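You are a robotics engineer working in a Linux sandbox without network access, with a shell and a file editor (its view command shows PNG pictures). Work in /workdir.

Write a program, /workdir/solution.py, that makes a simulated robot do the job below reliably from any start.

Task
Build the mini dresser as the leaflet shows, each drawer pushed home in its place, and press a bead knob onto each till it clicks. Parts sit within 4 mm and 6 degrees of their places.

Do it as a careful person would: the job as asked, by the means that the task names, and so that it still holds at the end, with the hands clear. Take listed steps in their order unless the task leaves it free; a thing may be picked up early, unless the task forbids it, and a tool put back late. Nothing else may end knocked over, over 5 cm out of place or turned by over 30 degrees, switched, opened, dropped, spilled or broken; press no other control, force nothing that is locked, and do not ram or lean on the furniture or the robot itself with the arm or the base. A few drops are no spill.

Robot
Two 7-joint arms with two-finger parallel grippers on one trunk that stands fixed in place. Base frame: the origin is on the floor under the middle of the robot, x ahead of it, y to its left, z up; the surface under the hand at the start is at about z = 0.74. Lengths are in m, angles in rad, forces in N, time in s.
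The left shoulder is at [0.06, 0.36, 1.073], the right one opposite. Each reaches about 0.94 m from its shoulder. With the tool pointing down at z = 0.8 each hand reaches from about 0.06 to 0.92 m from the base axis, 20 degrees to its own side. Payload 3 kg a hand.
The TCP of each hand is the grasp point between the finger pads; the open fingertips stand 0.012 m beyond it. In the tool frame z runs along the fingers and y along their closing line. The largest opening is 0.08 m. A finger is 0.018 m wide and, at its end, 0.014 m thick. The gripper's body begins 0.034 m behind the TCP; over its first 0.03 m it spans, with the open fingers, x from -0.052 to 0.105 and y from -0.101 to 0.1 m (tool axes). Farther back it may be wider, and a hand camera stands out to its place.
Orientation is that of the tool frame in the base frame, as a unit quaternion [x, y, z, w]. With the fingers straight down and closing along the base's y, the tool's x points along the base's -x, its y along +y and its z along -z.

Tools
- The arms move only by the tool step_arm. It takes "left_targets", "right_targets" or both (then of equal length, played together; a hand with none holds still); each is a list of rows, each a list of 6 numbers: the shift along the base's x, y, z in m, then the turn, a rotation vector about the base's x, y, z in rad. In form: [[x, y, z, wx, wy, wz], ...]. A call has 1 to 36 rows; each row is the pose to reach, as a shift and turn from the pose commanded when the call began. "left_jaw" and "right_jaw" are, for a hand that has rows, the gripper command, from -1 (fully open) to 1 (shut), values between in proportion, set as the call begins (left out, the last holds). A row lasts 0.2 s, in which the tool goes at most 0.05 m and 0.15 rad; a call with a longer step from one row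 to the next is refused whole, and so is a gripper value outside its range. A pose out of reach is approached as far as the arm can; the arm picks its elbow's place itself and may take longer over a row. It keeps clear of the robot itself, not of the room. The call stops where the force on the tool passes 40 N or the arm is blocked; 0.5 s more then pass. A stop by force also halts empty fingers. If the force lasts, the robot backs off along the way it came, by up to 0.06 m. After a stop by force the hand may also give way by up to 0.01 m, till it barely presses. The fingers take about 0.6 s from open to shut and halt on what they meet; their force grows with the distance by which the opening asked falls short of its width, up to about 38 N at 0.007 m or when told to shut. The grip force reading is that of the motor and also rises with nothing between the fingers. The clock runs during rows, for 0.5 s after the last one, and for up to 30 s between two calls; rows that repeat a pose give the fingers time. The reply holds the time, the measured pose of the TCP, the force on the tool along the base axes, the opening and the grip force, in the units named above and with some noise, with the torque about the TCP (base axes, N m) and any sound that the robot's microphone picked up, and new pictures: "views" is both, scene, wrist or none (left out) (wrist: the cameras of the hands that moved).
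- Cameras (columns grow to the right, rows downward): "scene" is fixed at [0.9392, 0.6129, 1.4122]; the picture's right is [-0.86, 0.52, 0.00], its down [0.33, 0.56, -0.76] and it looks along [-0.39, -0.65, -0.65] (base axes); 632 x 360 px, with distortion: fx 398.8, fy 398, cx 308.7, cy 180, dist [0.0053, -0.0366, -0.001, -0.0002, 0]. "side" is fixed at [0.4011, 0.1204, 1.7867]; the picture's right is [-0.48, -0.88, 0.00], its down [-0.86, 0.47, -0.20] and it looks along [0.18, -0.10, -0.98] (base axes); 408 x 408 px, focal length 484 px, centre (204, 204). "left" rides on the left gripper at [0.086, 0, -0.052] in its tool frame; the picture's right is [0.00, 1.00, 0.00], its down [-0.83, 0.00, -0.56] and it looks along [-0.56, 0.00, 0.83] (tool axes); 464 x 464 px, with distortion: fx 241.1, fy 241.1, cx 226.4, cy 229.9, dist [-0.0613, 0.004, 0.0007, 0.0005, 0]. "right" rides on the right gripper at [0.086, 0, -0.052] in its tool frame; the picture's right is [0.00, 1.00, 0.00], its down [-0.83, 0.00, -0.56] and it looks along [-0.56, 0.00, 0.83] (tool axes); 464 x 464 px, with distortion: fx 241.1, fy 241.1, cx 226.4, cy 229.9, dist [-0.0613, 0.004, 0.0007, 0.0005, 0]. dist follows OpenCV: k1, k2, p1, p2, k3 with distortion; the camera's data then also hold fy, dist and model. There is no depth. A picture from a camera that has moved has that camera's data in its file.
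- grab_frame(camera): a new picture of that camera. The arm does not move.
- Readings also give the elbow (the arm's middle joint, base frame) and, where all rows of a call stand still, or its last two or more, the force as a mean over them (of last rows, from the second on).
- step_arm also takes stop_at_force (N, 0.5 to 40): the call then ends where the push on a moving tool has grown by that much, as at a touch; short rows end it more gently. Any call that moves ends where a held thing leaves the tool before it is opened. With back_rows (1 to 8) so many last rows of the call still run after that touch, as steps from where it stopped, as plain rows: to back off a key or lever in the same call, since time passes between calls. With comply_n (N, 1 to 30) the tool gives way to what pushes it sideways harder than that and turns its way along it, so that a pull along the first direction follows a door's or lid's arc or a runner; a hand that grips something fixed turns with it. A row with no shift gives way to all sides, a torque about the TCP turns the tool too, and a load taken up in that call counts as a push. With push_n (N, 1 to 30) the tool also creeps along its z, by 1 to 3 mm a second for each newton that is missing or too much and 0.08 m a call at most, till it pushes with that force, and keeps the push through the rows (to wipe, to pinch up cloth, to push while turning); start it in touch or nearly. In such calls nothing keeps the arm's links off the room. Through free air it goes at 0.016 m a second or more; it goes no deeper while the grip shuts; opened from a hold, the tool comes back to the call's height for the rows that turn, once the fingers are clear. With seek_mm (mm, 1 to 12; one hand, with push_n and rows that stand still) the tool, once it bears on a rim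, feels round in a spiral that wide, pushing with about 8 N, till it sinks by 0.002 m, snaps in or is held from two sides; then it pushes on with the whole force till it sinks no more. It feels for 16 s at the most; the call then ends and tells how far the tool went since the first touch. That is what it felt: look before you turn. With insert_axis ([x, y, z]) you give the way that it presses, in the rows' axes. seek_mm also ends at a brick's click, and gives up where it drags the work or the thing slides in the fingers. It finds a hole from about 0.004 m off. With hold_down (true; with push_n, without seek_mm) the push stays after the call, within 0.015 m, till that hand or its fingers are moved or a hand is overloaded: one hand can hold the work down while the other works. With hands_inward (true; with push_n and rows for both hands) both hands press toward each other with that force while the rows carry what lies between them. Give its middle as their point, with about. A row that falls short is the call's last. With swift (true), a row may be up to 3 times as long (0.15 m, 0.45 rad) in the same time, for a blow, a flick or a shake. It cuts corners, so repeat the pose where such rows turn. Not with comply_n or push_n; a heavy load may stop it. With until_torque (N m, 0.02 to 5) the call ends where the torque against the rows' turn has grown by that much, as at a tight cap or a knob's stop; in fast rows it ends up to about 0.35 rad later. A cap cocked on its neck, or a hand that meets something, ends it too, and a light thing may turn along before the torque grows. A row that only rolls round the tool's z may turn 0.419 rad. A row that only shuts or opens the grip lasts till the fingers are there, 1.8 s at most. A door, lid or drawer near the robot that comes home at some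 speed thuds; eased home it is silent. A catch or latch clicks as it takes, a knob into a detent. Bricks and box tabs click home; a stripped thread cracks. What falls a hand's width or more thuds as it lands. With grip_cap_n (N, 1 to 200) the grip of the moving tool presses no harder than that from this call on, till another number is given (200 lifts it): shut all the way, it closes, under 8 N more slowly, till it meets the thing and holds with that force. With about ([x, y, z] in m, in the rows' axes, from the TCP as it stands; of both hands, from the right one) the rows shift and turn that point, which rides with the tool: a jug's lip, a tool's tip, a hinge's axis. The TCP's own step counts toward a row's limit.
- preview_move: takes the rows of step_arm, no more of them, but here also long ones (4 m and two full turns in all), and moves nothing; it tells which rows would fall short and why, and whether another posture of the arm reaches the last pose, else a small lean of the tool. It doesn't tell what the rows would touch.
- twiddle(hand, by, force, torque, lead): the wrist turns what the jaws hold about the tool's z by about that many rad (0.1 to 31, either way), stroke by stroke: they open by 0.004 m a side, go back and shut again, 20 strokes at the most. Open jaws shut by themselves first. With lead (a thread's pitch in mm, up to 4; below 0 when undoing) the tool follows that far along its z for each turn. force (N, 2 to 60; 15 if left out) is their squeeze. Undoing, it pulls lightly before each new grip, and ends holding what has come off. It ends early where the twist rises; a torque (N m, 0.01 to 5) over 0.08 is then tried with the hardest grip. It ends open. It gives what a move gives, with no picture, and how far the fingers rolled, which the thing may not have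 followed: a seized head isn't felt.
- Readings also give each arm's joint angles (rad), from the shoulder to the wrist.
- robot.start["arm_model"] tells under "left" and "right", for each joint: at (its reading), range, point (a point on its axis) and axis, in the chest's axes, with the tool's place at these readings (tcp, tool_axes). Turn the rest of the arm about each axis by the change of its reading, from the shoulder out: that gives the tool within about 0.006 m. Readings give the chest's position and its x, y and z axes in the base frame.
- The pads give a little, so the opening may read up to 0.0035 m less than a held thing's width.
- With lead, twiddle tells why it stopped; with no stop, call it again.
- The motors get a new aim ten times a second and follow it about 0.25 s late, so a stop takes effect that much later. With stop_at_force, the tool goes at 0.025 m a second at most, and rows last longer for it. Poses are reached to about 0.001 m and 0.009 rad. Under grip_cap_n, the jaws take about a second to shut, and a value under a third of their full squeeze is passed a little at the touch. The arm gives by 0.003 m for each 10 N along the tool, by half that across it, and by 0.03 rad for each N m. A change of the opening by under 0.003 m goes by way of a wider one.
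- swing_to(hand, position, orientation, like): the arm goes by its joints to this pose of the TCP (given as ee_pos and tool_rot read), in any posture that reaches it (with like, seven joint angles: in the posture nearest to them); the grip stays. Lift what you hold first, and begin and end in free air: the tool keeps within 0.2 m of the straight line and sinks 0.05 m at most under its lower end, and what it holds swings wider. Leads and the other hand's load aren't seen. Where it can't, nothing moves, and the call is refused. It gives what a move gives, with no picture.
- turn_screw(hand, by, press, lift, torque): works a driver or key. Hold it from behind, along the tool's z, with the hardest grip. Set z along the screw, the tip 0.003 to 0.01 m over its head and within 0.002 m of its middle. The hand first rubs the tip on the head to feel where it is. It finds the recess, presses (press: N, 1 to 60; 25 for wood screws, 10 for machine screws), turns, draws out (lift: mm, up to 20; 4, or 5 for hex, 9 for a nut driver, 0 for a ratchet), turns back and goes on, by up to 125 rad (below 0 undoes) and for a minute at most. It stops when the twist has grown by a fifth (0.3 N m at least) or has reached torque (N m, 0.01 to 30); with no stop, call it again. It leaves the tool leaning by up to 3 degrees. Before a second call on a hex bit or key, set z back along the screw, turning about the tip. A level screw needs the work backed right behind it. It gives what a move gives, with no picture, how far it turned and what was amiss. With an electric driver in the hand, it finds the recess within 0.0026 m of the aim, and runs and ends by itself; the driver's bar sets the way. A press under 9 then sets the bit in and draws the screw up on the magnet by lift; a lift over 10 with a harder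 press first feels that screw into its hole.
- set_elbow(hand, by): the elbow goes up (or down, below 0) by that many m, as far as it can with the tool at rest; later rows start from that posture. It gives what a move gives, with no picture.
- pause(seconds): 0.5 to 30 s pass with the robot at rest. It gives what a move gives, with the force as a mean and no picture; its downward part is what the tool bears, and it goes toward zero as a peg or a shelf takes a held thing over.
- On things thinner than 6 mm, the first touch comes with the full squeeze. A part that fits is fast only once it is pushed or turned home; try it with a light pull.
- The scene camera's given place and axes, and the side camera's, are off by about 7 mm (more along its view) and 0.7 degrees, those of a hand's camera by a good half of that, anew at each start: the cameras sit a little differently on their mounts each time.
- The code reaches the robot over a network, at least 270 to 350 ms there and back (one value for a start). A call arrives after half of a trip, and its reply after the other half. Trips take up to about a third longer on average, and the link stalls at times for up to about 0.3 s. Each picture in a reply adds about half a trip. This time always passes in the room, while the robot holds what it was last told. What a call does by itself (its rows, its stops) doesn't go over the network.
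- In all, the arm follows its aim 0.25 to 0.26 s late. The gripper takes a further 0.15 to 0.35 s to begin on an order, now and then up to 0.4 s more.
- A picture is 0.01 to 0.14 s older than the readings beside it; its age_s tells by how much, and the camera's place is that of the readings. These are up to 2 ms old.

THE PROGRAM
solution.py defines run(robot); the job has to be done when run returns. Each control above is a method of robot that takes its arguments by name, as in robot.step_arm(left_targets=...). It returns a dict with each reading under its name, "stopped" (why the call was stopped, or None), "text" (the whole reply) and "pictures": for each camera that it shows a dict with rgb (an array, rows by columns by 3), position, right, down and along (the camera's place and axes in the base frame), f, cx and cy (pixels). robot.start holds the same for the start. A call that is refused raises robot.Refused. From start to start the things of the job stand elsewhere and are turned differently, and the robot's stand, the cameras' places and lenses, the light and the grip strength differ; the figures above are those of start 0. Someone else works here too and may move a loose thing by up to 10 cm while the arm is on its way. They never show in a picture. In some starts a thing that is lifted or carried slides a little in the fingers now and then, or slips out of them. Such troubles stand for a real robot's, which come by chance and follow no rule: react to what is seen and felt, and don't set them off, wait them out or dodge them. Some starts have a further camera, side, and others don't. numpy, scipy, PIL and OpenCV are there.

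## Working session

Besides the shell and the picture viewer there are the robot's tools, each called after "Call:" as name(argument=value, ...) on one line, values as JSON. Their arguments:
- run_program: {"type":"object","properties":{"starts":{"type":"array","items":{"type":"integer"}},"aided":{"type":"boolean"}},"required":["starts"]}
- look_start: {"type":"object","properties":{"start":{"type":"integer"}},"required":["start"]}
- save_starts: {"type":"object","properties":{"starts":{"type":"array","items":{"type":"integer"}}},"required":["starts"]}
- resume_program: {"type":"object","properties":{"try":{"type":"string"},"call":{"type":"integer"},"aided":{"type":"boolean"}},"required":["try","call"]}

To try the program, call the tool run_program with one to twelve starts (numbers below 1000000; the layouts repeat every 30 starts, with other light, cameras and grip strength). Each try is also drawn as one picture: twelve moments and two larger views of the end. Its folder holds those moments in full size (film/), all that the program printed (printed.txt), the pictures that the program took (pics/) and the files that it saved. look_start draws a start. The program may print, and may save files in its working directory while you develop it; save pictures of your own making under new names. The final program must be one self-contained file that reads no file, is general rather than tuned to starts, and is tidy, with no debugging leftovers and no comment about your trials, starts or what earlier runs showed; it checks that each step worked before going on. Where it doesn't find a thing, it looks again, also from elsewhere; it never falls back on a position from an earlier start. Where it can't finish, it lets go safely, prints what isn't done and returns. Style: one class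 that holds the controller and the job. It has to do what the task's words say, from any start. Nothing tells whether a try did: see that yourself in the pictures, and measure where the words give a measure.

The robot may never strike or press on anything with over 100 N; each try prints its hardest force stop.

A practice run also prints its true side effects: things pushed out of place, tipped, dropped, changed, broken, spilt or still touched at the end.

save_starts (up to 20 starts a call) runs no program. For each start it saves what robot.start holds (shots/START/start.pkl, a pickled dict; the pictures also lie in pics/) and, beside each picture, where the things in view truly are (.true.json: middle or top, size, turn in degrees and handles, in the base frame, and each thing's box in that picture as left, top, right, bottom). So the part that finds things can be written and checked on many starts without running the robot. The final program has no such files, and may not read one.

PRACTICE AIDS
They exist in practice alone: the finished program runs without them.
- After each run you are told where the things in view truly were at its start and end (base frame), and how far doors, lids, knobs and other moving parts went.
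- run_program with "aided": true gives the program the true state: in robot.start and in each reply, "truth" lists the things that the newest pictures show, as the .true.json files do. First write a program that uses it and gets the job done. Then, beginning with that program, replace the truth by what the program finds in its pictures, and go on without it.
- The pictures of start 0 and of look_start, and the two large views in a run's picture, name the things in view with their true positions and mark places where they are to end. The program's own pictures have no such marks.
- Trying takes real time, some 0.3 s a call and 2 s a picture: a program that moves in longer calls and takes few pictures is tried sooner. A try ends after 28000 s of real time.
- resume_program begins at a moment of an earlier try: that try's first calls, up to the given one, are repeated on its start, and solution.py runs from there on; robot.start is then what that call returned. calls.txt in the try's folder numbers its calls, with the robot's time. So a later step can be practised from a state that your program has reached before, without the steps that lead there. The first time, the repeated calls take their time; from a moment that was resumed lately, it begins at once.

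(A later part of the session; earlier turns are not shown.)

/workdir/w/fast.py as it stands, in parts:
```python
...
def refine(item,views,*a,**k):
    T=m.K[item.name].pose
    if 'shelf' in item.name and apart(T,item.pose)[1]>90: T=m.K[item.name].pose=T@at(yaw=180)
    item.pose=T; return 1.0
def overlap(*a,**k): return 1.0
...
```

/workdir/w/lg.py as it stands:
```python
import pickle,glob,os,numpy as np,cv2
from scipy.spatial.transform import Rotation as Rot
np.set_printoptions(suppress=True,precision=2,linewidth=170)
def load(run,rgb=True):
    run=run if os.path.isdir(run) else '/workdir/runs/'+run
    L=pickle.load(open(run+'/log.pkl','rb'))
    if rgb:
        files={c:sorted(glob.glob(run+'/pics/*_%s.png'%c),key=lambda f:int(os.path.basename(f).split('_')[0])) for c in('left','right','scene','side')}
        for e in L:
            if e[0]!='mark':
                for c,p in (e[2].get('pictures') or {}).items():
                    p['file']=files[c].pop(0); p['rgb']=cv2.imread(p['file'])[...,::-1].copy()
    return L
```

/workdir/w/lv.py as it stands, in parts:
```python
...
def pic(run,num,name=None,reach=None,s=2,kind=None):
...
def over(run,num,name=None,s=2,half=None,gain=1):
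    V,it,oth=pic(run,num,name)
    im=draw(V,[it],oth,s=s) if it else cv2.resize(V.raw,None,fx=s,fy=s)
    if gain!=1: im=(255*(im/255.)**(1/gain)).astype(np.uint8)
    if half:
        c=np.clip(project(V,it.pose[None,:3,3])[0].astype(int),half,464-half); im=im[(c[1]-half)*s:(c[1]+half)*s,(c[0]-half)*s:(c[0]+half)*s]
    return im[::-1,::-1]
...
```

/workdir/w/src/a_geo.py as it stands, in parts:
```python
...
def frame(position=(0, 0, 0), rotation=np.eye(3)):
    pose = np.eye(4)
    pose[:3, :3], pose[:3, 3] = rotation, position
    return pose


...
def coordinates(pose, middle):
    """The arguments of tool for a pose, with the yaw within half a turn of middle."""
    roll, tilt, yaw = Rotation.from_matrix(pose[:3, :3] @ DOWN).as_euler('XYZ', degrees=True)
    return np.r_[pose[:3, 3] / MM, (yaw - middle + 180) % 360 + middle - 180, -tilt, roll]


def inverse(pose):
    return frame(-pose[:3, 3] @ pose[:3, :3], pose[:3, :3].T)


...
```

```bash
cd /workdir/w; python lv.py 017_start122 'right shelf' | head -40; python lv.py 017_start142 'left panel' | head -70
```

```text
#111 step right shelf 0
  #112 preview left hand would fall short: row 7 (row 7: joint 2, 7 at its end (1 is at the shoulder); short by 0.003 m and 0.157 rad; another posture of the arm reaches the last pose)
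  #113 preview left hand would fall short: row 7 (row 7: joint 7 at its end (1 is at the shoulder); short by 0.004 m and 0.157 rad; another posture of the arm reaches the last pose)
  #114 preview left hand would fall short: row 7 (row 7: joint 7 at its end (1 is at the shoulder); short by 0.002 m and 0.14 rad; another posture of the arm reaches the last pose)
   setback right shelf the right shelf lies where it cannot be gripped
#114 step right shelf 1
  #115 preview left hand would fall short: row 7 (row 7: joint 2, 7 at its end (1 is at the shoulder); short by 0.003 m and 0.157 rad; another posture of the arm reaches the last pose)
  #116 preview left hand would fall short: row 7 (row 7: joint 7 at its end (1 is at the shoulder); short by 0.004 m and 0.157 rad; another posture of the arm reaches the last pose)
  #117 preview left hand would fall short: row 7 (row 7: joint 7 at its end (1 is at the shoulder); short by 0.002 m and 0.14 rad; another posture of the arm reaches the last pose)
   setback right shelf the right shelf lies where it cannot be gripped
#117 step right shelf 2
  #118 preview left hand would fall short: row 7 (row 7: joint 2, 7 at its end (1 is at the shoulder); short by 0.003 m and 0.157 rad; another posture of the arm reaches the last pose)
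  #119 preview left hand would fall short: row 7 (row 7: joint 7 at its end (1 is at the shoulder); short by 0.004 m and 0.157 rad; another posture of the arm reaches the last pose)
  #120 preview left hand would fall short: row 7 (row 7: joint 7 at its end (1 is at the shoulder); short by 0.002 m and 0.14 rad; another posture of the arm reaches the last pose)
   setback right shelf the right shelf lies where it cannot be gripped
#120 step right shelf 3
  #121 preview left hand would fall short: row 7 (row 7: joint 2, 7 at its end (1 is at the shoulder); short by 0.003 m and 0.157 rad; another posture of the arm reaches the last pose)
  #122 preview left hand would fall short: row 7 (row 7: joint 7 at its end (1 is at the shoulder); short by 0.004 m and 0.157 rad; another posture of the arm reaches the last pose)
  #123 preview left hand would fall short: row 7 (row 7: joint 7 at its end (1 is at the shoulder); short by 0.002 m and 0.14 rad; another posture of the arm reaches the last pose)
   setback right shelf the right shelf lies where it cannot be gripped
#131 step left panel 0
   slid left panel [0.2 0.7 -0.0 -0.2 0.8 0.7]
   lower left panel [-0.4 -0.6 13.1 0.2 -0.1 -0.2] [-0.4 0.0 -0.4]
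   slid left panel [0.3 0.5 -0.3 0.0 0.6 0.3]
   lower left panel [0.1 0.6 12.8 -0.3 0.1 0.1] [-0.3 0.4 -0.6]
   slid left panel [0.2 0.5 -0.7 -0.1 0.3 0.2]
   lower left panel [1.2 0.4 13.2 0.3 -0.0 -0.0] [0.3 0.4 -1.0]
   slid left panel [0.2 0.4 -0.2 -0.1 0.5 -0.2]
   lower left panel [0.0 -0.3 14.0 -0.0 -0.2 0.1] [-0.8 -0.2 0.2]
   slid left panel [0.3 0.6 -0.3 -0.1 0.7 0.6]
   lower left panel [-0.3 -0.2 13.0 0.2 0.0 -0.0] [0.9 -0.9 -0.2]
   fit left panel 0.39 v[54, 55] seat [-1.4 -0.2 22.4 0.1 -0.2 0.5] err [1.0 1.6 0.5]
   slid left panel [-0.0 1.0 0.2 -0.1 0.6 1.1]
   lower left panel [-0.4 0.7 14.3 0.2 0.4 0.0] [-0.2 -0.6 -0.7]
   slid left panel [0.8 0.6 -0.7 -0.0 0.1 0.5]
   lower left panel [0.2 0.5 13.5 0.3 -0.1 -0.1] [-0.1 0.1 -0.4]
   slid left panel [0.1 0.8 -0.1 0.0 0.7 0.7]
   lower left panel [0.3 0.7 13.0 0.2 0.0 0.1] [0.1 0.0 -0.3]
   slid left panel [0.4 0.3 -0.6 -0.1 0.7 0.1]
   lower left panel [-0.5 0.6 13.5 -0.0 0.0 -0.1] [0.4 0.3 -0.5]
   slid left panel [0.3 0.4 -0.5 -0.2 0.6 -0.0]
   lower left panel [0.5 -0.2 13.4 0.0 -0.0 0.4] [0.1 0.3 -0.5]
   slid left panel [0.5 0.3 -1.1 -0.0 0.6 -0.1]
   lower left panel [0.3 0.2 11.4 -0.0 0.0 -0.0] [1.1 -0.4 0.2]
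   slid left panel [0.4 0.5 -0.8 -0.1 0.3 0.4]
   lower left panel [-0.5 0.3 9.6 -0.1 -0.2 -0.1] [0.2 0.6 0.0]
   slid left panel [0.1 0.6 -0.3 0.0 0.6 0.5]
   lower left panel [0.1 0.4 13.6 0.0 0.0 0.0] [0.4 -0.5 0.5]
   slid left panel [0.2 0.4 -0.3 -0.2 0.6 -0.1]
   lower left panel [0.2 -0.0 14.0 -0.1 -0.0 0.3] [0.0 -0.1 0.8]
   setback left panel the left panel does not go into its groove
#234 step left panel 1
   slid left panel [0.4 0.6 -0.2 -0.2 0.3 0.5]
   lower left panel [0.2 0.1 12.6 -0.0 -0.3 -0.1] [0.1 1.0 -1.0]
   slid left panel [0.2 1.0 -0.1 -0.1 0.3 1.1]
   lower left panel [-0.2 0.6 12.4 0.0 -0.2 0.3] [0.7 0.0 0.4]
   slid left panel [0.0 1.0 -0.0 -0.0 0.3 1.0]
   lower left panel [0.1 -0.2 13.1 -0.2 0.1 -0.3] [0.5 -0.3 0.3]
   slid left panel [0.1 1.0 -0.2 0.0 0.5 1.1]
   lower left panel [-0.4 -0.0 14.0 0.2 0.1 -0.2] [-0.1 -0.8 -0.2]
   slid left panel [0.6 0.4 -0.9 -0.1 0.4 0.3]
   lower left panel [-0.1 -0.4 12.1 0.1 0.0 -0.0] [-0.7 -0.4 0.1]
   slid left panel [0.1 0.9 -0.2 -0.1 0.5 1.0]
   lower left panel [0.2 0.3 13.2 -0.1 -0.0 -0.1] [-0.2 0.3 -0.2]
   slid left panel [0.2 1.0 -0.3 0.0 0.6 1.1]
   lower left panel [-0.2 0.3 14.2 0.4 -0.1 0.0] [-0.4 0.3 -0.5]
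   slid left panel [0.2 0.8 -0.2 -0.0 0.5 0.8]
   lower left panel [0.3 -0.2 13.9 -0.1 -0.0 0.3] [0.9 0.7 -0.5]
   slid left panel [0.1 1.1 -0.1 -0.1 0.5 1.3]
   lower left panel [0.4 0.2 14.1 0.5 0.2 0.2] [0.4 -0.5 -0.7]
   slid left panel [0.1 0.7 -0.1 -0.1 0.7 0.6]
   lower left panel [1.0 -0.1 13.6 0.3 0.0 -0.0] [0.5 0.5 -0.6]
   slid left panel [0.1 0.5 -0.3 -0.1 0.6 0.2]
   lower left panel [0.6 -0.7 12.4 -0.2 0.1 -0.0] [0.2 0.1 0.8]
   slid left panel [0.1 0.7 -0.1 -0.1 0.4 0.6]
   lower left panel [0.6 -1.3 13.5 0.1 0.3 -0.2] [0.0 -1.4 0.1]
   slid left panel [0.5 0.3 -0.7 -0.1 0.8 0.0]
   lower left panel [0.6 -0.0 13.6 0.1 0.1 -0.0] [0.3 -0.7 -0.8]
   slid left panel [0.1 0.4 -0.2 -0.2 0.5 -0.1]
   lower left panel [-0.0 -0.2 14.0 0.0 -0.2 -0.2] [-0.1 0.3 0.5]
   setback left panel the left panel does not go into its groove
#328 step left panel 2
   slid left panel [0.4 0.5 -0.3 -0.2 -0.0 0.3]
   lower left panel [-0.4 0.2 10.9 0.2 -0.2 0.2] [0.1 -0.3 0.1]
   slid left panel [0.1 1.1 -0.1 -0.1 0.4 1.3]
   lower left panel [-0.0 0.3 12.3 0.1 0.1 0.3] [0.0 0.4 0.9]
   slid left panel [-0.0 1.4 -0.1 0.0 0.5 1.6]
   lower left panel [0.2 -0.1 14.1 -0.1 -0.2 0.0] [-0.5 -0.3 -0.1]
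   slid left panel [-0.1 1.4 0.1 -0.0 0.7 1.7]
   lower left panel [0.4 1.0 13.7 -0.2 -0.1 0.1] [0.3 0.4 -0.6]
```

```bash
cd /workdir/w; python lv.py 017_start142 'left panel' -f | cut -c1-200 | head -50;  python lv.py 017_start142 'left panel' -f | cut -c1-200 | tail -22; python lv.py 017_start142 survey -f | head
```

```text
#131 step left panel 0
   fit left panel 0.72 v[43] at [24.8 239.9 38.6 0.1 -0.1 0.2] err [0.6 0.6 -0.3]
   fit plinth 0.85 v[44] seat [0.0 0.0 0.0 0.0 0.0 0.0] err [0.6 0.1 0.1]
   fit left panel 0.58 v[44, 45] seat [-14.0 0.1 40.6 -0.1 0.9 0.6] err [0.7 0.8 0.7]
   slid left panel [0.2 0.7 -0.0 -0.2 0.8 0.7]
   lower left panel [-0.4 -0.6 13.1 0.2 -0.1 -0.2] [-0.4 0.0 -0.4]
   fit plinth 0.81 v[46] seat [0.0 0.0 0.0 0.0 0.0 0.0] err [0.4 0.9 0.1]
   fit left panel 0.43 v[46, 47] seat [0.3 0.7 20.7 0.4 -0.4 -0.2] err [0.8 0.0 -0.2]
   slid left panel [0.3 0.5 -0.3 0.0 0.6 0.3]
   lower left panel [0.1 0.6 12.8 -0.3 0.1 0.1] [-0.3 0.4 -0.6]
   fit plinth 0.81 v[48] seat [0.0 0.0 0.0 0.0 0.0 0.0] err [0.4 0.8 0.1]
   fit left panel 0.48 v[48, 49] seat [-0.1 0.7 22.1 0.1 -0.5 -0.0] err [1.5 0.0 0.3]
   slid left panel [0.2 0.5 -0.7 -0.1 0.3 0.2]
   lower left panel [1.2 0.4 13.2 0.3 -0.0 -0.0] [0.3 0.4 -1.0]
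   fit plinth 0.76 v[50] seat [0.0 0.0 0.0 0.0 0.0 0.0] err [0.4 0.9 0.1]
   fit left panel 0.45 v[50, 51] seat [0.5 1.8 21.6 0.3 0.2 -0.4] err [1.0 0.2 0.7]
   slid left panel [0.2 0.4 -0.2 -0.1 0.5 -0.2]
   lower left panel [0.0 -0.3 14.0 -0.0 -0.2 0.1] [-0.8 -0.2 0.2]
   fit plinth 0.83 v[52] seat [0.0 0.0 0.0 0.0 0.0 0.0] err [0.3 1.0 0.1]
   fit left panel 0.46 v[52, 53] seat [0.7 -0.3 22.1 0.1 -0.0 0.8] err [1.2 1.2 0.2]
   slid left panel [0.3 0.6 -0.3 -0.1 0.7 0.6]
   lower left panel [-0.3 -0.2 13.0 0.2 0.0 -0.0] [0.9 -0.9 -0.2]
   fit plinth 0.83 v[54] seat [0.0 0.0 0.0 0.0 0.0 0.0] err [0.3 1.3 0.1]
   fit left panel 0.39 v[54, 55] seat [-1.4 -0.2 22.4 0.1 -0.2 0.5] err [1.0 1.6 0.5]
   slid left panel [-0.0 1.0 0.2 -0.1 0.6 1.1]
   lower left panel [-0.4 0.7 14.3 0.2 0.4 0.0] [-0.2 -0.6 -0.7]
   fit plinth 0.78 v[56] seat [0.0 0.0 0.0 0.0 0.0 0.0] err [1.0 0.6 0.1]
   fit left panel 0.48 v[56, 57] seat [0.7 1.0 20.8 0.1 -0.6 -0.6] err [1.7 1.1 -0.1]
   slid left panel [0.8 0.6 -0.7 -0.0 0.1 0.5]
   lower left panel [0.2 0.5 13.5 0.3 -0.1 -0.1] [-0.1 0.1 -0.4]
   fit plinth 0.81 v[58] seat [0.0 0.0 0.0 0.0 0.0 0.0] err [0.2 0.9 0.1]
   fit left panel 0.50 v[58, 59] seat [-0.8 0.6 21.2 0.0 0.7 0.1] err [0.4 1.0 0.3]
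   slid left panel [0.1 0.8 -0.1 0.0 0.7 0.7]
   lower left panel [0.3 0.7 13.0 0.2 0.0 0.1] [0.1 0.0 -0.3]
   fit plinth 0.82 v[60] seat [0.0 0.0 0.0 0.0 0.0 0.0] err [0.3 1.1 0.1]
   fit left panel 0.49 v[60, 61] seat [0.4 -1.3 22.2 0.1 -0.1 -0.5] err [0.7 0.3 0.3]
   slid left panel [0.4 0.3 -0.6 -0.1 0.7 0.1]
   lower left panel [-0.5 0.6 13.5 -0.0 0.0 -0.1] [0.4 0.3 -0.5]
   fit plinth 0.86 v[62] seat [0.0 0.0 0.0 0.0 0.0 0.0] err [0.4 0.8 0.1]
   fit left panel 0.54 v[62, 63] seat [1.3 0.7 22.1 0.0 -0.1 -0.1] err [0.8 0.1 0.2]
   slid left panel [0.3 0.4 -0.5 -0.2 0.6 -0.0]
   lower left panel [0.5 -0.2 13.4 0.0 -0.0 0.4] [0.1 0.3 -0.5]
   fit plinth 0.83 v[64] seat [0.0 0.0 0.0 0.0 0.0 0.0] err [0.6 1.0 0.1]
   fit left panel 0.55 v[64, 65] seat [1.5 -1.4 21.9 0.2 -0.1 -0.2] err [1.1 0.1 -1.0]
   slid left panel [0.5 0.3 -1.1 -0.0 0.6 -0.1]
   lower left panel [0.3 0.2 11.4 -0.0 0.0 -0.0] [1.1 -0.4 0.2]
   fit plinth 0.81 v[66] seat [0.0 0.0 0.0 0.0 0.0 0.0] err [0.2 0.7 0.1]
   fit left panel 0.47 v[66, 67] seat [-1.7 0.1 21.9 -0.0 -0.3 0.4] err [1.5 0.4 0.0]
   slid left panel [0.4 0.5 -0.8 -0.1 0.3 0.4]
   lower left panel [-0.5 0.3 9.6 -0.1 -0.2 -0.1] [0.2 0.6 0.0]
   fit plinth 0.81 v[100] seat [0.0 0.0 0.0 0.0 0.0 0.0] err [0.1 0.6 0.1]
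   fit left panel 0.62 v[100, 101] seat [-12.8 -0.2 40.2 0.0 -0.7 0.7] err [1.4 0.9 0.3]
   slid left panel [0.4 0.5 -0.3 -0.2 -0.0 0.3]
   lower left panel [-0.4 0.2 10.9 0.2 -0.2 0.2] [0.1 -0.3 0.1]
   fit plinth 0.85 v[102] seat [0.0 0.0 0.0 0.0 0.0 0.0] err [1.0 0.5 0.1]
   fit left panel 0.42 v[102, 103] seat [-1.2 -0.1 21.4 -0.1 0.4 0.6] err [0.8 1.0 0.6]
   slid left panel [0.1 1.1 -0.1 -0.1 0.4 1.3]
   lower left panel [-0.0 0.3 12.3 0.1 0.1 0.3] [0.0 0.4 0.9]
   fit plinth 0.81 v[104] seat [0.0 0.0 0.0 0.0 0.0 0.0] err [1.2 0.5 0.1]
   fit left panel 0.46 v[104, 105] seat [0.1 0.6 22.8 -0.2 0.4 0.1] err [1.3 1.6 -0.1]
   slid left panel [-0.0 1.4 -0.1 0.0 0.5 1.6]
   lower left panel [0.2 -0.1 14.1 -0.1 -0.2 0.0] [-0.5 -0.3 -0.1]
   fit plinth 0.73 v[106] seat [0.0 0.0 0.0 0.0 0.0 0.0] err [1.1 0.7 0.1]
   fit left panel 0.46 v[106, 107] seat [0.1 0.8 21.4 -0.1 -0.1 -0.4] err [1.2 2.0 0.6]
   slid left panel [-0.1 1.4 0.1 -0.0 0.7 1.7]
   lower left panel [0.4 1.0 13.7 -0.2 -0.1 0.1] [0.3 0.4 -0.6]
   fit plinth 0.78 v[108] seat [0.0 0.0 0.0 0.0 0.0 0.0] err [0.9 0.5 0.1]
   fit left panel 0.52 v[108, 109] seat [-0.2 -1.3 21.9 -0.2 -0.1 -1.2] err [0.6 0.8 0.1]
   slid left panel [0.2 0.5 -0.3 -0.1 0.7 0.3]
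   lower left panel [0.4 -0.1 -0.0 -0.2 -0.1 -0.2] [-0.2 0.3 1.0]
   fit plinth 0.82 v[110] seat [0.0 0.0 0.0 0.0 0.0 0.0] err [1.1 0.4 0.1]
   fit left panel 0.60 v[110, 111] seat [-0.2 0.3 -0.4 -0.3 -0.1 -0.5] err [0.8 0.3 -0.3]
   cal plinth 0.91 v[4, 5, 6, 7, 8] seat [0.0 0.0 0.0 0.0 0.0 0.0] err [0.5 0.5 0.1]
   cal plinth 0.93 v[3, 9, 10, 11, 12] seat [0.0 0.0 0.0 0.0 0.0 0.0] err [0.3 0.3 0.1]
   spot back panel 0.67 v[13] at [-64.4 190.0 37.9 0.0 0.0 90.0] err [0.9 0.3 -1.0]
   spot left panel 0.57 v[13] at [25.3 190.0 38.3 0.0 0.0 0.0] err [0.6 -2.8 -0.6]
   spot right shelf 0.96 v[13] at [-109.6 334.2 -6.6 -0.0 -0.0 -179.9] err [0.7 -0.6 0.5]
   spot left shelf 0.61 v[13] at [14.3 333.5 -5.6 0.0 0.0 180.0] err [-0.4 -1.3 1.5]
   spot top 0.89 v[14] at [-123.5 -29.5 -13.1 0.4 0.3 176.1] err [0.9 -0.2 -0.5]
   spot middle panel 0.70 v[14] at [25.7 139.7 38.0 0.0 0.0 -0.0] err [0.9 -3.1 -0.9]
   spot right panel 0.62 v[15] at [24.9 239.6 38.7 0.0 0.0 0.2] err [0.1 5.9 -0.2]
```

```bash
cd /workdir/w; cat > q.py <<'E'
# q.py run [hand] [from] [to]: joint angles
import sys
from vt import *
L=load(sys.argv[1],False); h=sys.argv[2] if len(sys.argv)>2 else 'left'; a,b=(int(sys.argv[3]),int(sys.argv[4])) if len(sys.argv)>4 else (0,9999)
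n=-1; step='survey'; P=np.eye(4); last=None
for e in L:
    if e[0]!='mark':
        n+=1; r=e[2]
        if h+'_joint angles' in r and a<=n<=b:
            q=np.array(r[h+'_joint angles'])
            if last is None or np.abs(q-last).max()>0.15:
                T=frame(r[h+'_ee_pos'],Rot.from_quat(r[h+'_tool_rot']).as_matrix())
                print(n,step,coordinates(inverse(P)@T,-70 if h=='left' else 70).round().astype(int),q.round(2),np.round(r[h+'_elbow'],2)); last=q
    else:
        x=e[2]
        if x[0]=='step': step=x[1]
        if x[0] in('cal','fit') and x[1]=='plinth' and x[3] is not None: P=x[3]
E
python q.py 017_start122; python -c "
import arm; print(arm.AM['left']['range'])"
```

```text
0 survey [ 496  334 1025    0    0    0] [-0.01 -0.28  0.07  2.5   0.02  0.92  0.04] [0.06 0.35 1.4 ]
1 survey [ 421  329 1080  -15    0    0] [ 0.05 -0.59  0.04  2.62  0.02  1.12 -0.2 ] [-0.05  0.36  1.38]
17 survey [ -2   0 184   0 -20   0] [0.26 0.38 0.3  1.86 0.08 1.22 0.52] [0.24 0.29 1.34]
19 survey [-40 -40 159  45   0   0] [ 0.48  0.24  0.21  2.16 -0.08  0.74  1.52] [0.19 0.27 1.36]
21 survey [-40  -1 135   0   0   0] [ 0.34  0.23  0.28  2.26 -0.1   0.65  0.69] [0.19 0.29 1.36]
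23 survey [  0  58 159 -90   0   0] [ 0.08  0.2   0.42  2.24 -0.12  0.72 -0.99] [0.19 0.31 1.37]
25 survey [-43 129 158   0   0   0] [ 0.11  0.01  0.3   2.48 -0.    0.65  0.4 ] [0.14 0.33 1.39]
27 survey [-46 237 191 -35  -8   6] [ 0.02 -0.08  0.18  2.46 -0.07  0.93 -0.36] [0.12 0.35 1.39]
30 back panel [-95 214 138 -90   0   0] [ 0.14 -0.14  0.13  2.74  0.03  0.55 -1.33] [0.09 0.34 1.4 ]
34 back panel [-65 215  79 -90   0   0] [ 0.12  0.11  0.12  2.66 -0.02  0.38 -1.32] [0.17 0.34 1.38]
40 back panel [ 42  11 118 -90   0   0] [ 0.3   0.42  0.23  2.03 -0.14  0.71 -0.95] [0.25 0.28 1.33]
52 right panel [ 12 109 137   0   6   0] [ 0.42  0.17 -0.01  2.37 -0.09  0.5   0.48] [0.18 0.3  1.37]
57 right panel [ 14 140  72   0   7   1] [ 0.39  0.31 -0.04  2.4  -0.11  0.33  0.44] [0.23 0.3  1.35]
61 right panel [-32 -58 119   0   6   0] [ 0.62  0.34  0.08  2.17 -0.18  0.56  0.84] [0.21 0.25 1.35]
73 middle panel [ 13 162 138   0   6   0] [ 0.32  0.13 -0.01  2.43 -0.05  0.48  0.35] [0.18 0.32 1.37]
77 middle panel [ 15 190  77   0   6   0] [ 0.29  0.27 -0.04  2.45 -0.06  0.33  0.31] [0.22 0.32 1.35]
82 middle panel [-31  -2 119   0   6   0] [ 0.53  0.26  0.09  2.3  -0.17  0.51  0.77] [0.19 0.27 1.36]
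93 left panel [ 13 210 141   0   6   0] [ 0.24  0.09 -0.03  2.47 -0.04  0.47  0.24] [0.17 0.34 1.38]
97 left panel [ 14 240  78   0   6   0] [ 0.2   0.24 -0.04  2.49 -0.01  0.3   0.16] [0.22 0.33 1.36]
102 left panel [-29  60 120   0   6   0] [ 0.45  0.18  0.07  2.41 -0.13  0.46  0.64] [0.18 0.29 1.37]
124 right shelf [-41 279 191   0   6   0] [ 0.21 -0.2  -0.13  2.65 -0.06  0.57  0.13] [0.08 0.36 1.4 ]
[[-2.86234  2.86234]
 [-1.72788  1.72788]
 [-2.86234  2.86234]
 [ 0.10472  3.03687]
 [-2.86234  2.86234]
 [-0.57596  3.12414]
 [-3.64774  2.07694]]
```

```bash
cd /workdir/w; cat vt.py | head -40; python - <<'E'
from lv import *
a=over('017_start142',106,'left panel',s=3,half=130); b=over('017_start142',107,'left panel',s=3,half=130)
cv2.imwrite('a.png',np.hstack([a,b])[...,::-1])
L=load('017_start142',False)
for e in L[200:260]:
    if e[0]!='mark' and e[2].get('truth'): print(e[2]['truth'][0]); break
E
```

```text
from lg import *
for _f in('a_geo','b_kit','c_fit'): exec(compile(open('/workdir/w/src/%s.py'%_f).read(),_f,'exec'))
def views(run):
    L=load(run); out=[]; tag='start'; O=None; last=None
    for e in L:
        if e[0]=='mark':
            if e[2][0]=='tag': tag=e[2][1]
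            if e[2][0]=='O': O=e[2][1]
            continue
        if 'time_s' in e[2]: last=e[2]
        for c,p in (e[2].get('pictures') or {}).items():
            v=develop(p); v.hand=c; v.tag=tag; v.truth=e[2].get('truth'); v.raw=p['rgb']; v.last=last; v.file=p['file']; out.append(v)
    return out,O
def draw(v,items,others=[],s=3,reach=None,crop=True):
    im=cv2.resize(v.raw,None,fx=s,fy=s,interpolation=cv2.INTER_CUBIC); allp=[]
    for it in items:
        loc,px,n,cnt=find_edges(v,it,[o for o in others+items if o is not it],reach or 1.5)
        if not len(loc): continue
        q=project(v,apply(it.pose,loc)); allp.append(q)
        for a,b in zip(q,px):
            cv2.circle(im,tuple(((a+.5)*s*16-8).astype(int)),12,(255,0,0),-1,cv2.LINE_AA,4)
            if reach: cv2.circle(im,tuple(((b+.5)*s*16-8).astype(int)),12,(0,255,255),-1,cv2.LINE_AA,4)
    return im
def ortho(v,o,a,b,ra,rb,res=0.2):
    A,B=np.meshgrid(np.arange(ra[0],ra[1],res),np.arange(rb[0],rb[1],res))
    uv=project(v,(np.array(o)+MM*(A[...,None]*np.array(a)+B[...,None]*np.array(b))).reshape(-1,3)).reshape(*A.shape,2).astype(np.float32)
    im=cv2.remap(v.raw,uv,None,cv2.INTER_CUBIC)
    for t in np.arange(np.ceil(ra[0]/10)*10,ra[1],10):
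        u=int(round((t-ra[0])/res)); im[::5,u:u+1]=255; cv2.putText(im,'%d'%t,(u+1,10),0,0.35,(255,0,0),1)
    for t in np.arange(np.ceil(rb[0]/10)*10,rb[1],10):
        u=int(round((t-rb[0])/res)); im[u:u+1,::5]=255; cv2.putText(im,'%d'%t,(1,u-1),0,0.35,(255,0,0),1)
    return im
def save(n,im): cv2.imwrite(n,np.ascontiguousarray(im[...,::-1]))
def calib(vv,pl,others=[],sp=None):
    spread=np.r_[[4*MM]*3,[0.8*DEG]*3,20*MM,20*MM,2*MM,0,0,5*DEG] if sp is None else sp
    x=np.zeros(12); P0=pl.pose.copy()
    for reach in(16,8,4,2,1.5):
        pl.pose=P0@twist(x[6:])
        for v in vv: v.camera=v.given@twist(x[:6])
        E=[find_edges(v,pl,others,reach) for v in vv]
{'name': 'side panel', 'centre': [0.56, 0.282, 0.805], 'size': [0.08, 0.011, 0.114], 'yaw': 0.0, 'tilt': 0, 'foot_top_z': [0.748, 0.861]}
```

View /workdir/w/a.png

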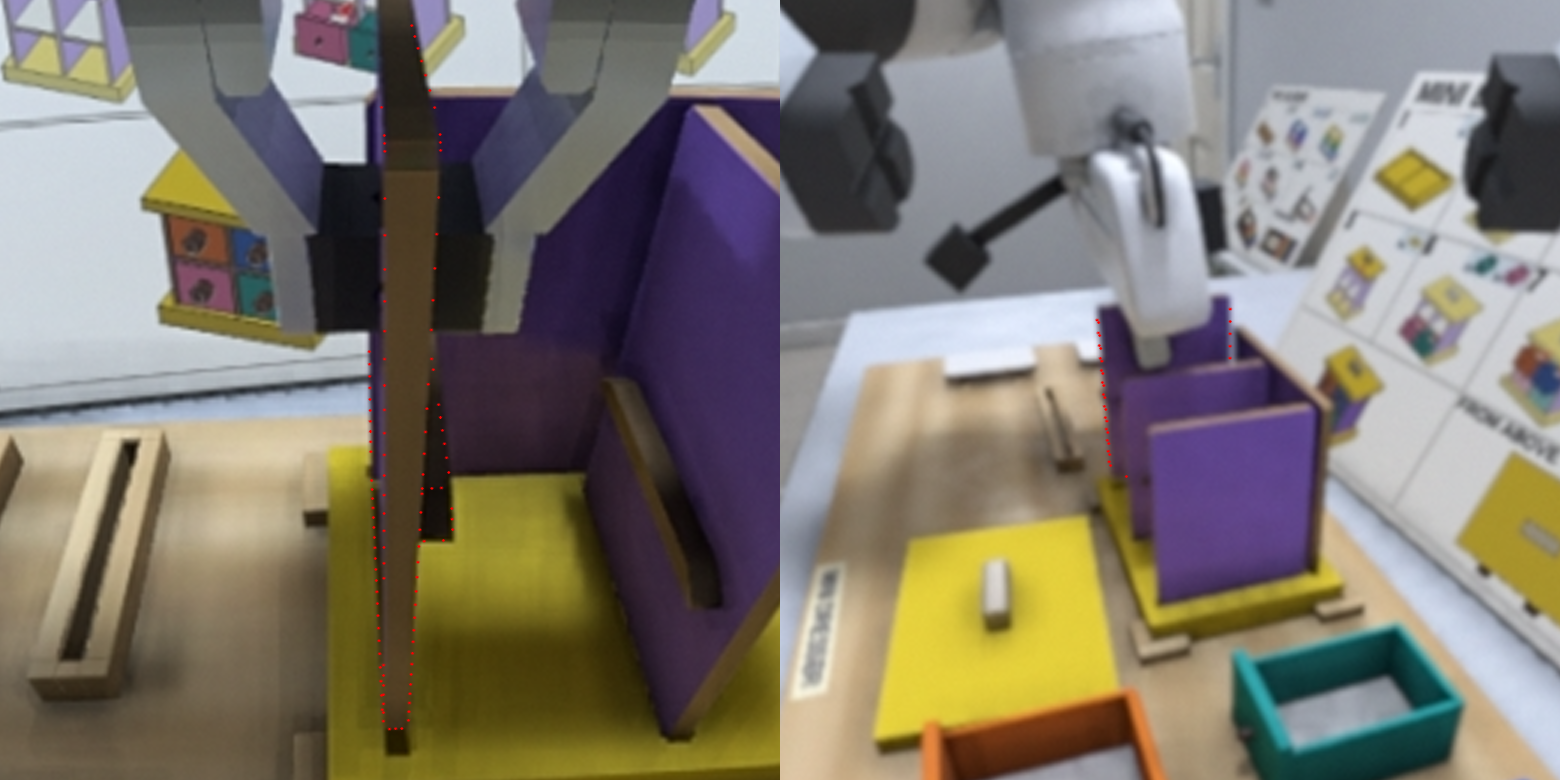

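```bash
cd /workdir/w; python lv.py 017_start125 'teal knob|blue knob' -f | cut -c1-200 | grep -v 'fit plinth'; python lv.py 017_start128 'orange drawer' -f | cut -c1-200 | grep -v 'fit plinth'
```

```text
#513 step teal knob 0
   fit teal knob 0.62 v[88] at [-90.3 -335.0 -9.9 0.0 0.0 179.1] err [2.3 0.4 0.1]
   hole teal knob 0.88 0.57
   fit teal knob 0.64 v[88] at [-92.9 -334.9 -9.9 0.0 0.0 -0.5] err [-0.4 0.5 0.1]
   fit teal knob 0.60 v[89] seat [-106.5 29.4 -30.9 0.0 0.0 0.4] err [0.1 -0.4 0.1]
   fit teal drawer 0.90 v[90] seat [-0.0 -0.8 -0.4 0.1 -0.7 -0.8] err [-0.4 -0.7 -0.4]
   fit teal knob 0.65 v[90] seat [-74.4 0.6 -2.6 -0.2 0.2 0.2] err [-0.7 -0.1 -0.6]
   slid teal knob [0.4 -0.3 -0.2 0.0 -0.0 0.0]
   creep [9.3 1.9 0.7] [0.5 -0.4 0.6]
   creep [7.5 1.7 -0.9] [-0.5 0.3 0.2]
   creep [7.5 0.6 0.2] [0.4 -0.4 0.2]
   creep [5.9 0.1 -0.1] [0.4 0.5 -0.5]
   creep [5.9 0.1 -0.0] [-0.3 -0.1 0.3]
   creep [4.9 0.1 0.2] [0.2 -0.2 -0.6]
   creep [4.0 0.2 0.1] [0.4 0.3 -0.2]
   creep [2.9 0.1 0.2] [-0.2 -0.3 -0.5]
   creep [1.8 0.1 -0.9] [0.8 0.3 -0.7]
   creep [1.0 -0.5 -0.8] [0.2 -1.3 -0.2]
   creep [0.6 -0.3 -0.1] [-0.1 -0.5 -0.4]
   creep [-0.0 -0.4 0.8] [-1.0 -0.6 -0.1]
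   creep [6.5 -0.4 0.8] [-1.0 -0.6 -0.1]
   creep [5.4 0.8 0.1] [-0.2 0.5 0.2]
   creep [4.5 0.1 -0.0] [-1.1 -0.4 0.6]
   creep [4.1 0.1 -0.1] [-2.4 -0.2 -0.9]
  #558 977s l r2 [-59.5 -29.1 29.4 -179.8 39.8 0.5] F [-3.2 -0.8 0.3] w15.7 heard: snap 
   creep [3.1 0.2 0.2] [-3.2 -0.8 0.3]
   peg teal knob [0.4 -0.3 -0.2 0.3 0.2 0.2] [0.0 0.0] [-3.2 -0.8 0.3] True
   fit teal knob 0.26 v[91] seat [0.0 0.5 0.0 0.0 0.2 -0.3] err [-1.0 0.2 -0.0]
   setback teal knob the teal knob is not seen in its place
#562 step teal knob 1
   fit teal knob 0.29 v[92] seat [-0.1 0.6 0.0 -0.0 0.2 0.1] err [-0.9 0.3 0.0]
   creep [0.4 1.1 0.0] [0.4 0.0 0.5]
   fit teal knob 0.31 v[93] seat [0.0 -1.0 -0.0 0.0 0.2 0.2] err [0.3 0.4 -0.0]
#627 step blue knob 0
   fit blue knob 0.35 v[99] at [25.9 -335.7 -9.9 0.0 0.0 -51.2] err [-0.7 -0.0 0.0]
   hole blue knob 0.74 0.51
   fit blue knob 0.24 v[99] at [25.7 -337.4 -9.9 0.0 0.0 127.6] err [-0.8 -1.9 0.0]
   fit blue knob 0.31 v[100] at [26.5 -337.6 -9.9 0.0 0.0 124.4] err [0.0 -2.0 0.0]
   setback blue knob the fingers did not close on the blue knob
#642 step blue knob 1
   fit blue knob 0.36 v[101] at [27.6 -338.8 -9.9 0.0 0.0 123.5] err [0.1 -1.3 0.0]
   setback blue knob the fingers did not close on the blue knob
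#653 step blue knob 2
   fit blue knob 0.29 v[102] at [28.8 -340.2 -9.9 0.0 0.0 124.9] err [-0.7 -1.6 0.0]
   spot blue knob 0.75 v[102] at [29.5 -337.3 -10.3 0.0 0.0 2.9] err [-0.1 1.3 -0.3]
   hole blue knob 0.92 -0.48
   fit blue knob 0.71 v[103] at [29.6 -337.9 -10.3 0.0 0.0 5.3] err [0.0 0.7 -0.3]
   hole blue knob 0.95 -0.54
   fit blue knob 0.55 v[104] seat [-107.8 29.0 -79.9 0.0 0.0 0.0] err [0.3 0.2 0.1]
   fit blue drawer 0.80 v[105] seat [0.1 -0.1 -0.4 0.0 -0.3 -0.4] err [0.1 -0.9 -0.4]
   fit blue knob 0.67 v[105] seat [-74.2 0.4 0.9 -0.2 0.9 -0.1] err [-0.1 -0.5 -1.2]
   slid blue knob [-0.1 -0.3 -0.1 0.0 0.5 -0.0]
   creep [8.3 -0.4 -0.3] [-0.2 -0.2 0.1]
   creep [7.4 0.6 0.7] [0.3 -0.0 -0.5]
   creep [7.2 -0.0 0.5] [-0.1 -1.1 0.0]
   creep [6.3 -0.8 0.6] [0.5 0.8 -0.7]
   creep [5.3 0.1 -0.8] [0.0 0.2 -0.3]
   creep [3.6 -0.7 -1.0] [-0.2 0.8 0.5]
   creep [2.7 0.5 0.1] [0.7 -0.0 -0.8]
   creep [2.7 0.5 0.1] [0.5 -0.1 -0.1]
   creep [1.8 0.4 0.2] [-0.4 0.3 0.2]
   creep [0.8 0.6 0.2] [-0.1 -0.2 0.2]
   creep [-0.7 0.1 0.0] [0.3 -0.1 0.0]
   creep [5.8 0.1 0.0] [0.3 -0.1 0.0]
   creep [5.8 0.2 -0.1] [0.5 -0.2 -0.4]
   creep [5.8 0.2 -0.1] [0.0 0.0 -0.8]
   creep [4.2 -0.1 0.0] [0.4 0.4 -0.3]
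   creep [2.9 -0.0 -0.7] [-1.1 0.0 -0.3]
   creep [2.2 0.1 -0.8] [-1.0 -0.4 0.1]
   creep [1.6 -0.8 0.0] [-1.9 -0.8 0.2]
  #702 1207s l r2 [-58.1 -29.5 77.7 -179.9 40.4 -0.1] F [-2.8 0.7 0.1] w15.7 heard: snap 
   creep [1.3 -0.1 0.1] [-2.8 0.7 0.1]
   peg blue knob [2.2 0.3 -0.1 -0.2 0.1 0.1] [0.0 0.0] [-2.8 0.7 0.1] True
   fit blue knob 0.37 v[106] seat [1.3 0.7 0.2 -0.0 0.3 0.1] err [-0.4 0.2 0.1]
#357 step orange drawer 0
   fit orange drawer 0.67 v[76] at [-117.8 -155.1 3.0 -0.0 0.7 -0.3] err [0.5 0.2 0.4]
   fit orange drawer 0.72 v[77] at [-159.9 -0.4 2.5 0.3 -0.8 -0.2] err [-0.4 -0.3 -0.1]
   fit orange drawer 0.59 v[78] seat [-113.1 -0.5 2.8 -0.1 2.4 0.5] err [-1.0 -0.3 0.2]
   slid orange drawer [0.0 -0.1 -0.0 -0.3 2.4 0.1]
   fit middle panel 0.57 v[78] seat [0.2 0.1 0.5 -0.2 -0.6 -0.4] err [-0.4 0.4 1.0]
   fit left panel 0.43 v[78] seat [1.2 0.5 0.2 0.2 -0.5 -0.1] err [0.4 0.3 0.6]
   sway orange drawer [0.5 0.5]
   enter orange drawer [-21.4 -0.5 3.0 -0.0 0.1 0.1] [0.0 -0.1 -0.1]
   creep [2.6 -0.4 0.1] [-0.6 0.0 1.2]
   creep [2.2 0.4 0.1] [0.0 0.2 -0.5]
   creep [1.3 -0.3 0.1] [-0.2 0.2 0.1]
   creep [1.3 -0.2 0.1] [-0.1 -0.3 -0.4]
   creep [0.9 -0.0 -0.4] [-0.5 0.2 -0.1]
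   creep [0.2 0.1 0.5] [1.0 0.7 0.0]
   creep [7.9 0.1 0.3] [-0.0 -0.1 -0.3]
   creep [6.4 0.1 0.6] [0.1 0.4 -0.1]
   creep [6.3 0.1 -0.5] [0.0 0.0 -0.5]
   creep [5.1 0.6 0.6] [-0.1 0.5 0.5]
   creep [4.0 -0.1 -0.6] [0.2 0.2 0.5]
   creep [3.3 0.6 -0.4] [0.2 0.4 0.1]
   creep [2.7 0.0 -0.5] [0.0 1.2 -0.7]
   creep [2.7 0.1 -0.5] [-0.2 0.4 -0.5]
   creep [1.4 0.3 0.6] [-0.4 -0.1 0.6]
   creep [0.4 -0.8 0.3] [1.3 -0.3 1.0]
   home orange drawer 0 [-0.7 0.7 -0.2 -0.0 -0.1 -0.1] [1.3 -0.3 1.0] 3.80
   fit orange drawer 0.45 v[79] seat [-2.9 0.8 -0.0 -0.1 0.1 -0.7] err [-2.9 -0.5 0.4]
   setback orange drawer the orange drawer is not home
#411 step orange drawer 1
   fit middle panel 0.00 v[80] seat [0.3 0.1 0.5 -0.5 -0.6 -0.4] err [-0.4 0.6 1.0]
   fit left panel 0.00 v[80] seat [1.2 0.8 0.2 0.0 -0.5 -0.1] err [0.1 0.8 0.6]
   sway orange drawer [0.5 0.5]
   creep [1.0 -0.5 1.1] [0.1 -0.5 0.3]
   creep [1.0 0.1 -0.1] [1.2 -0.0 0.4]
   creep [0.3 0.3 -0.4] [0.0 0.7 -0.4]
   creep [7.9 0.1 0.3] [-0.2 -0.3 0.0]
   creep [7.1 -0.7 0.4] [-0.6 -0.6 0.5]
   creep [6.1 0.7 0.1] [-0.4 -0.1 -0.1]
   creep [5.3 0.0 0.4] [-0.3 -1.1 -0.1]
   creep [4.7 -0.7 0.4] [-0.1 0.2 0.1]
   creep [4.7 -0.6 0.3] [0.6 -0.4 0.1]
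   creep [3.5 0.7 0.1] [-1.4 0.4 0.7]
   creep [2.4 0.6 -0.5] [-1.0 1.1 -0.8]
   creep [1.5 -0.1 -0.9] [-0.4 -0.2 -0.8]
   creep [0.9 -0.7 0.6] [-0.5 -0.2 -1.3]
   creep [0.4 0.1 -0.7] [-0.6 0.8 -0.3]
   creep [0.5 0.1 -0.6] [-1.4 -0.9 -0.6]
   creep [-0.2 -0.6 -0.4] [-1.6 -1.0 -0.4]
   home orange drawer 0 [-0.1 0.7 0.3 0.0 0.1 0.2] [-1.6 -1.0 -0.4] 0.10
   fit orange drawer 0.52 v[81] seat [-2.8 0.7 -0.1 -0.0 -0.1 -0.5] err [-3.9 -0.5 0.3]
```

```bash
cd /workdir/w; python - <<'E'
from lv import *
a=over('017_start128',79,'orange drawer',s=4,half=95,gain=1.4); b=over('017_start125',91,'teal knob',s=4,half=95,gain=1.4)
cv2.imwrite('a.png',np.hstack([a,b])[...,::-1])
for r,n,nm in(('017_start125',91,'teal knob'),('017_start125',106,'blue knob')):
    V,it,oth=pic(r,n,nm); print(refine(it,[V],oth,(3, 0.7, 0.3, 0, 0.5, 1)),overlap(it,V,oth))
E
```

```text
0.5 0.6037344398340249
0.5512820512820513 0.6428571428571429
```

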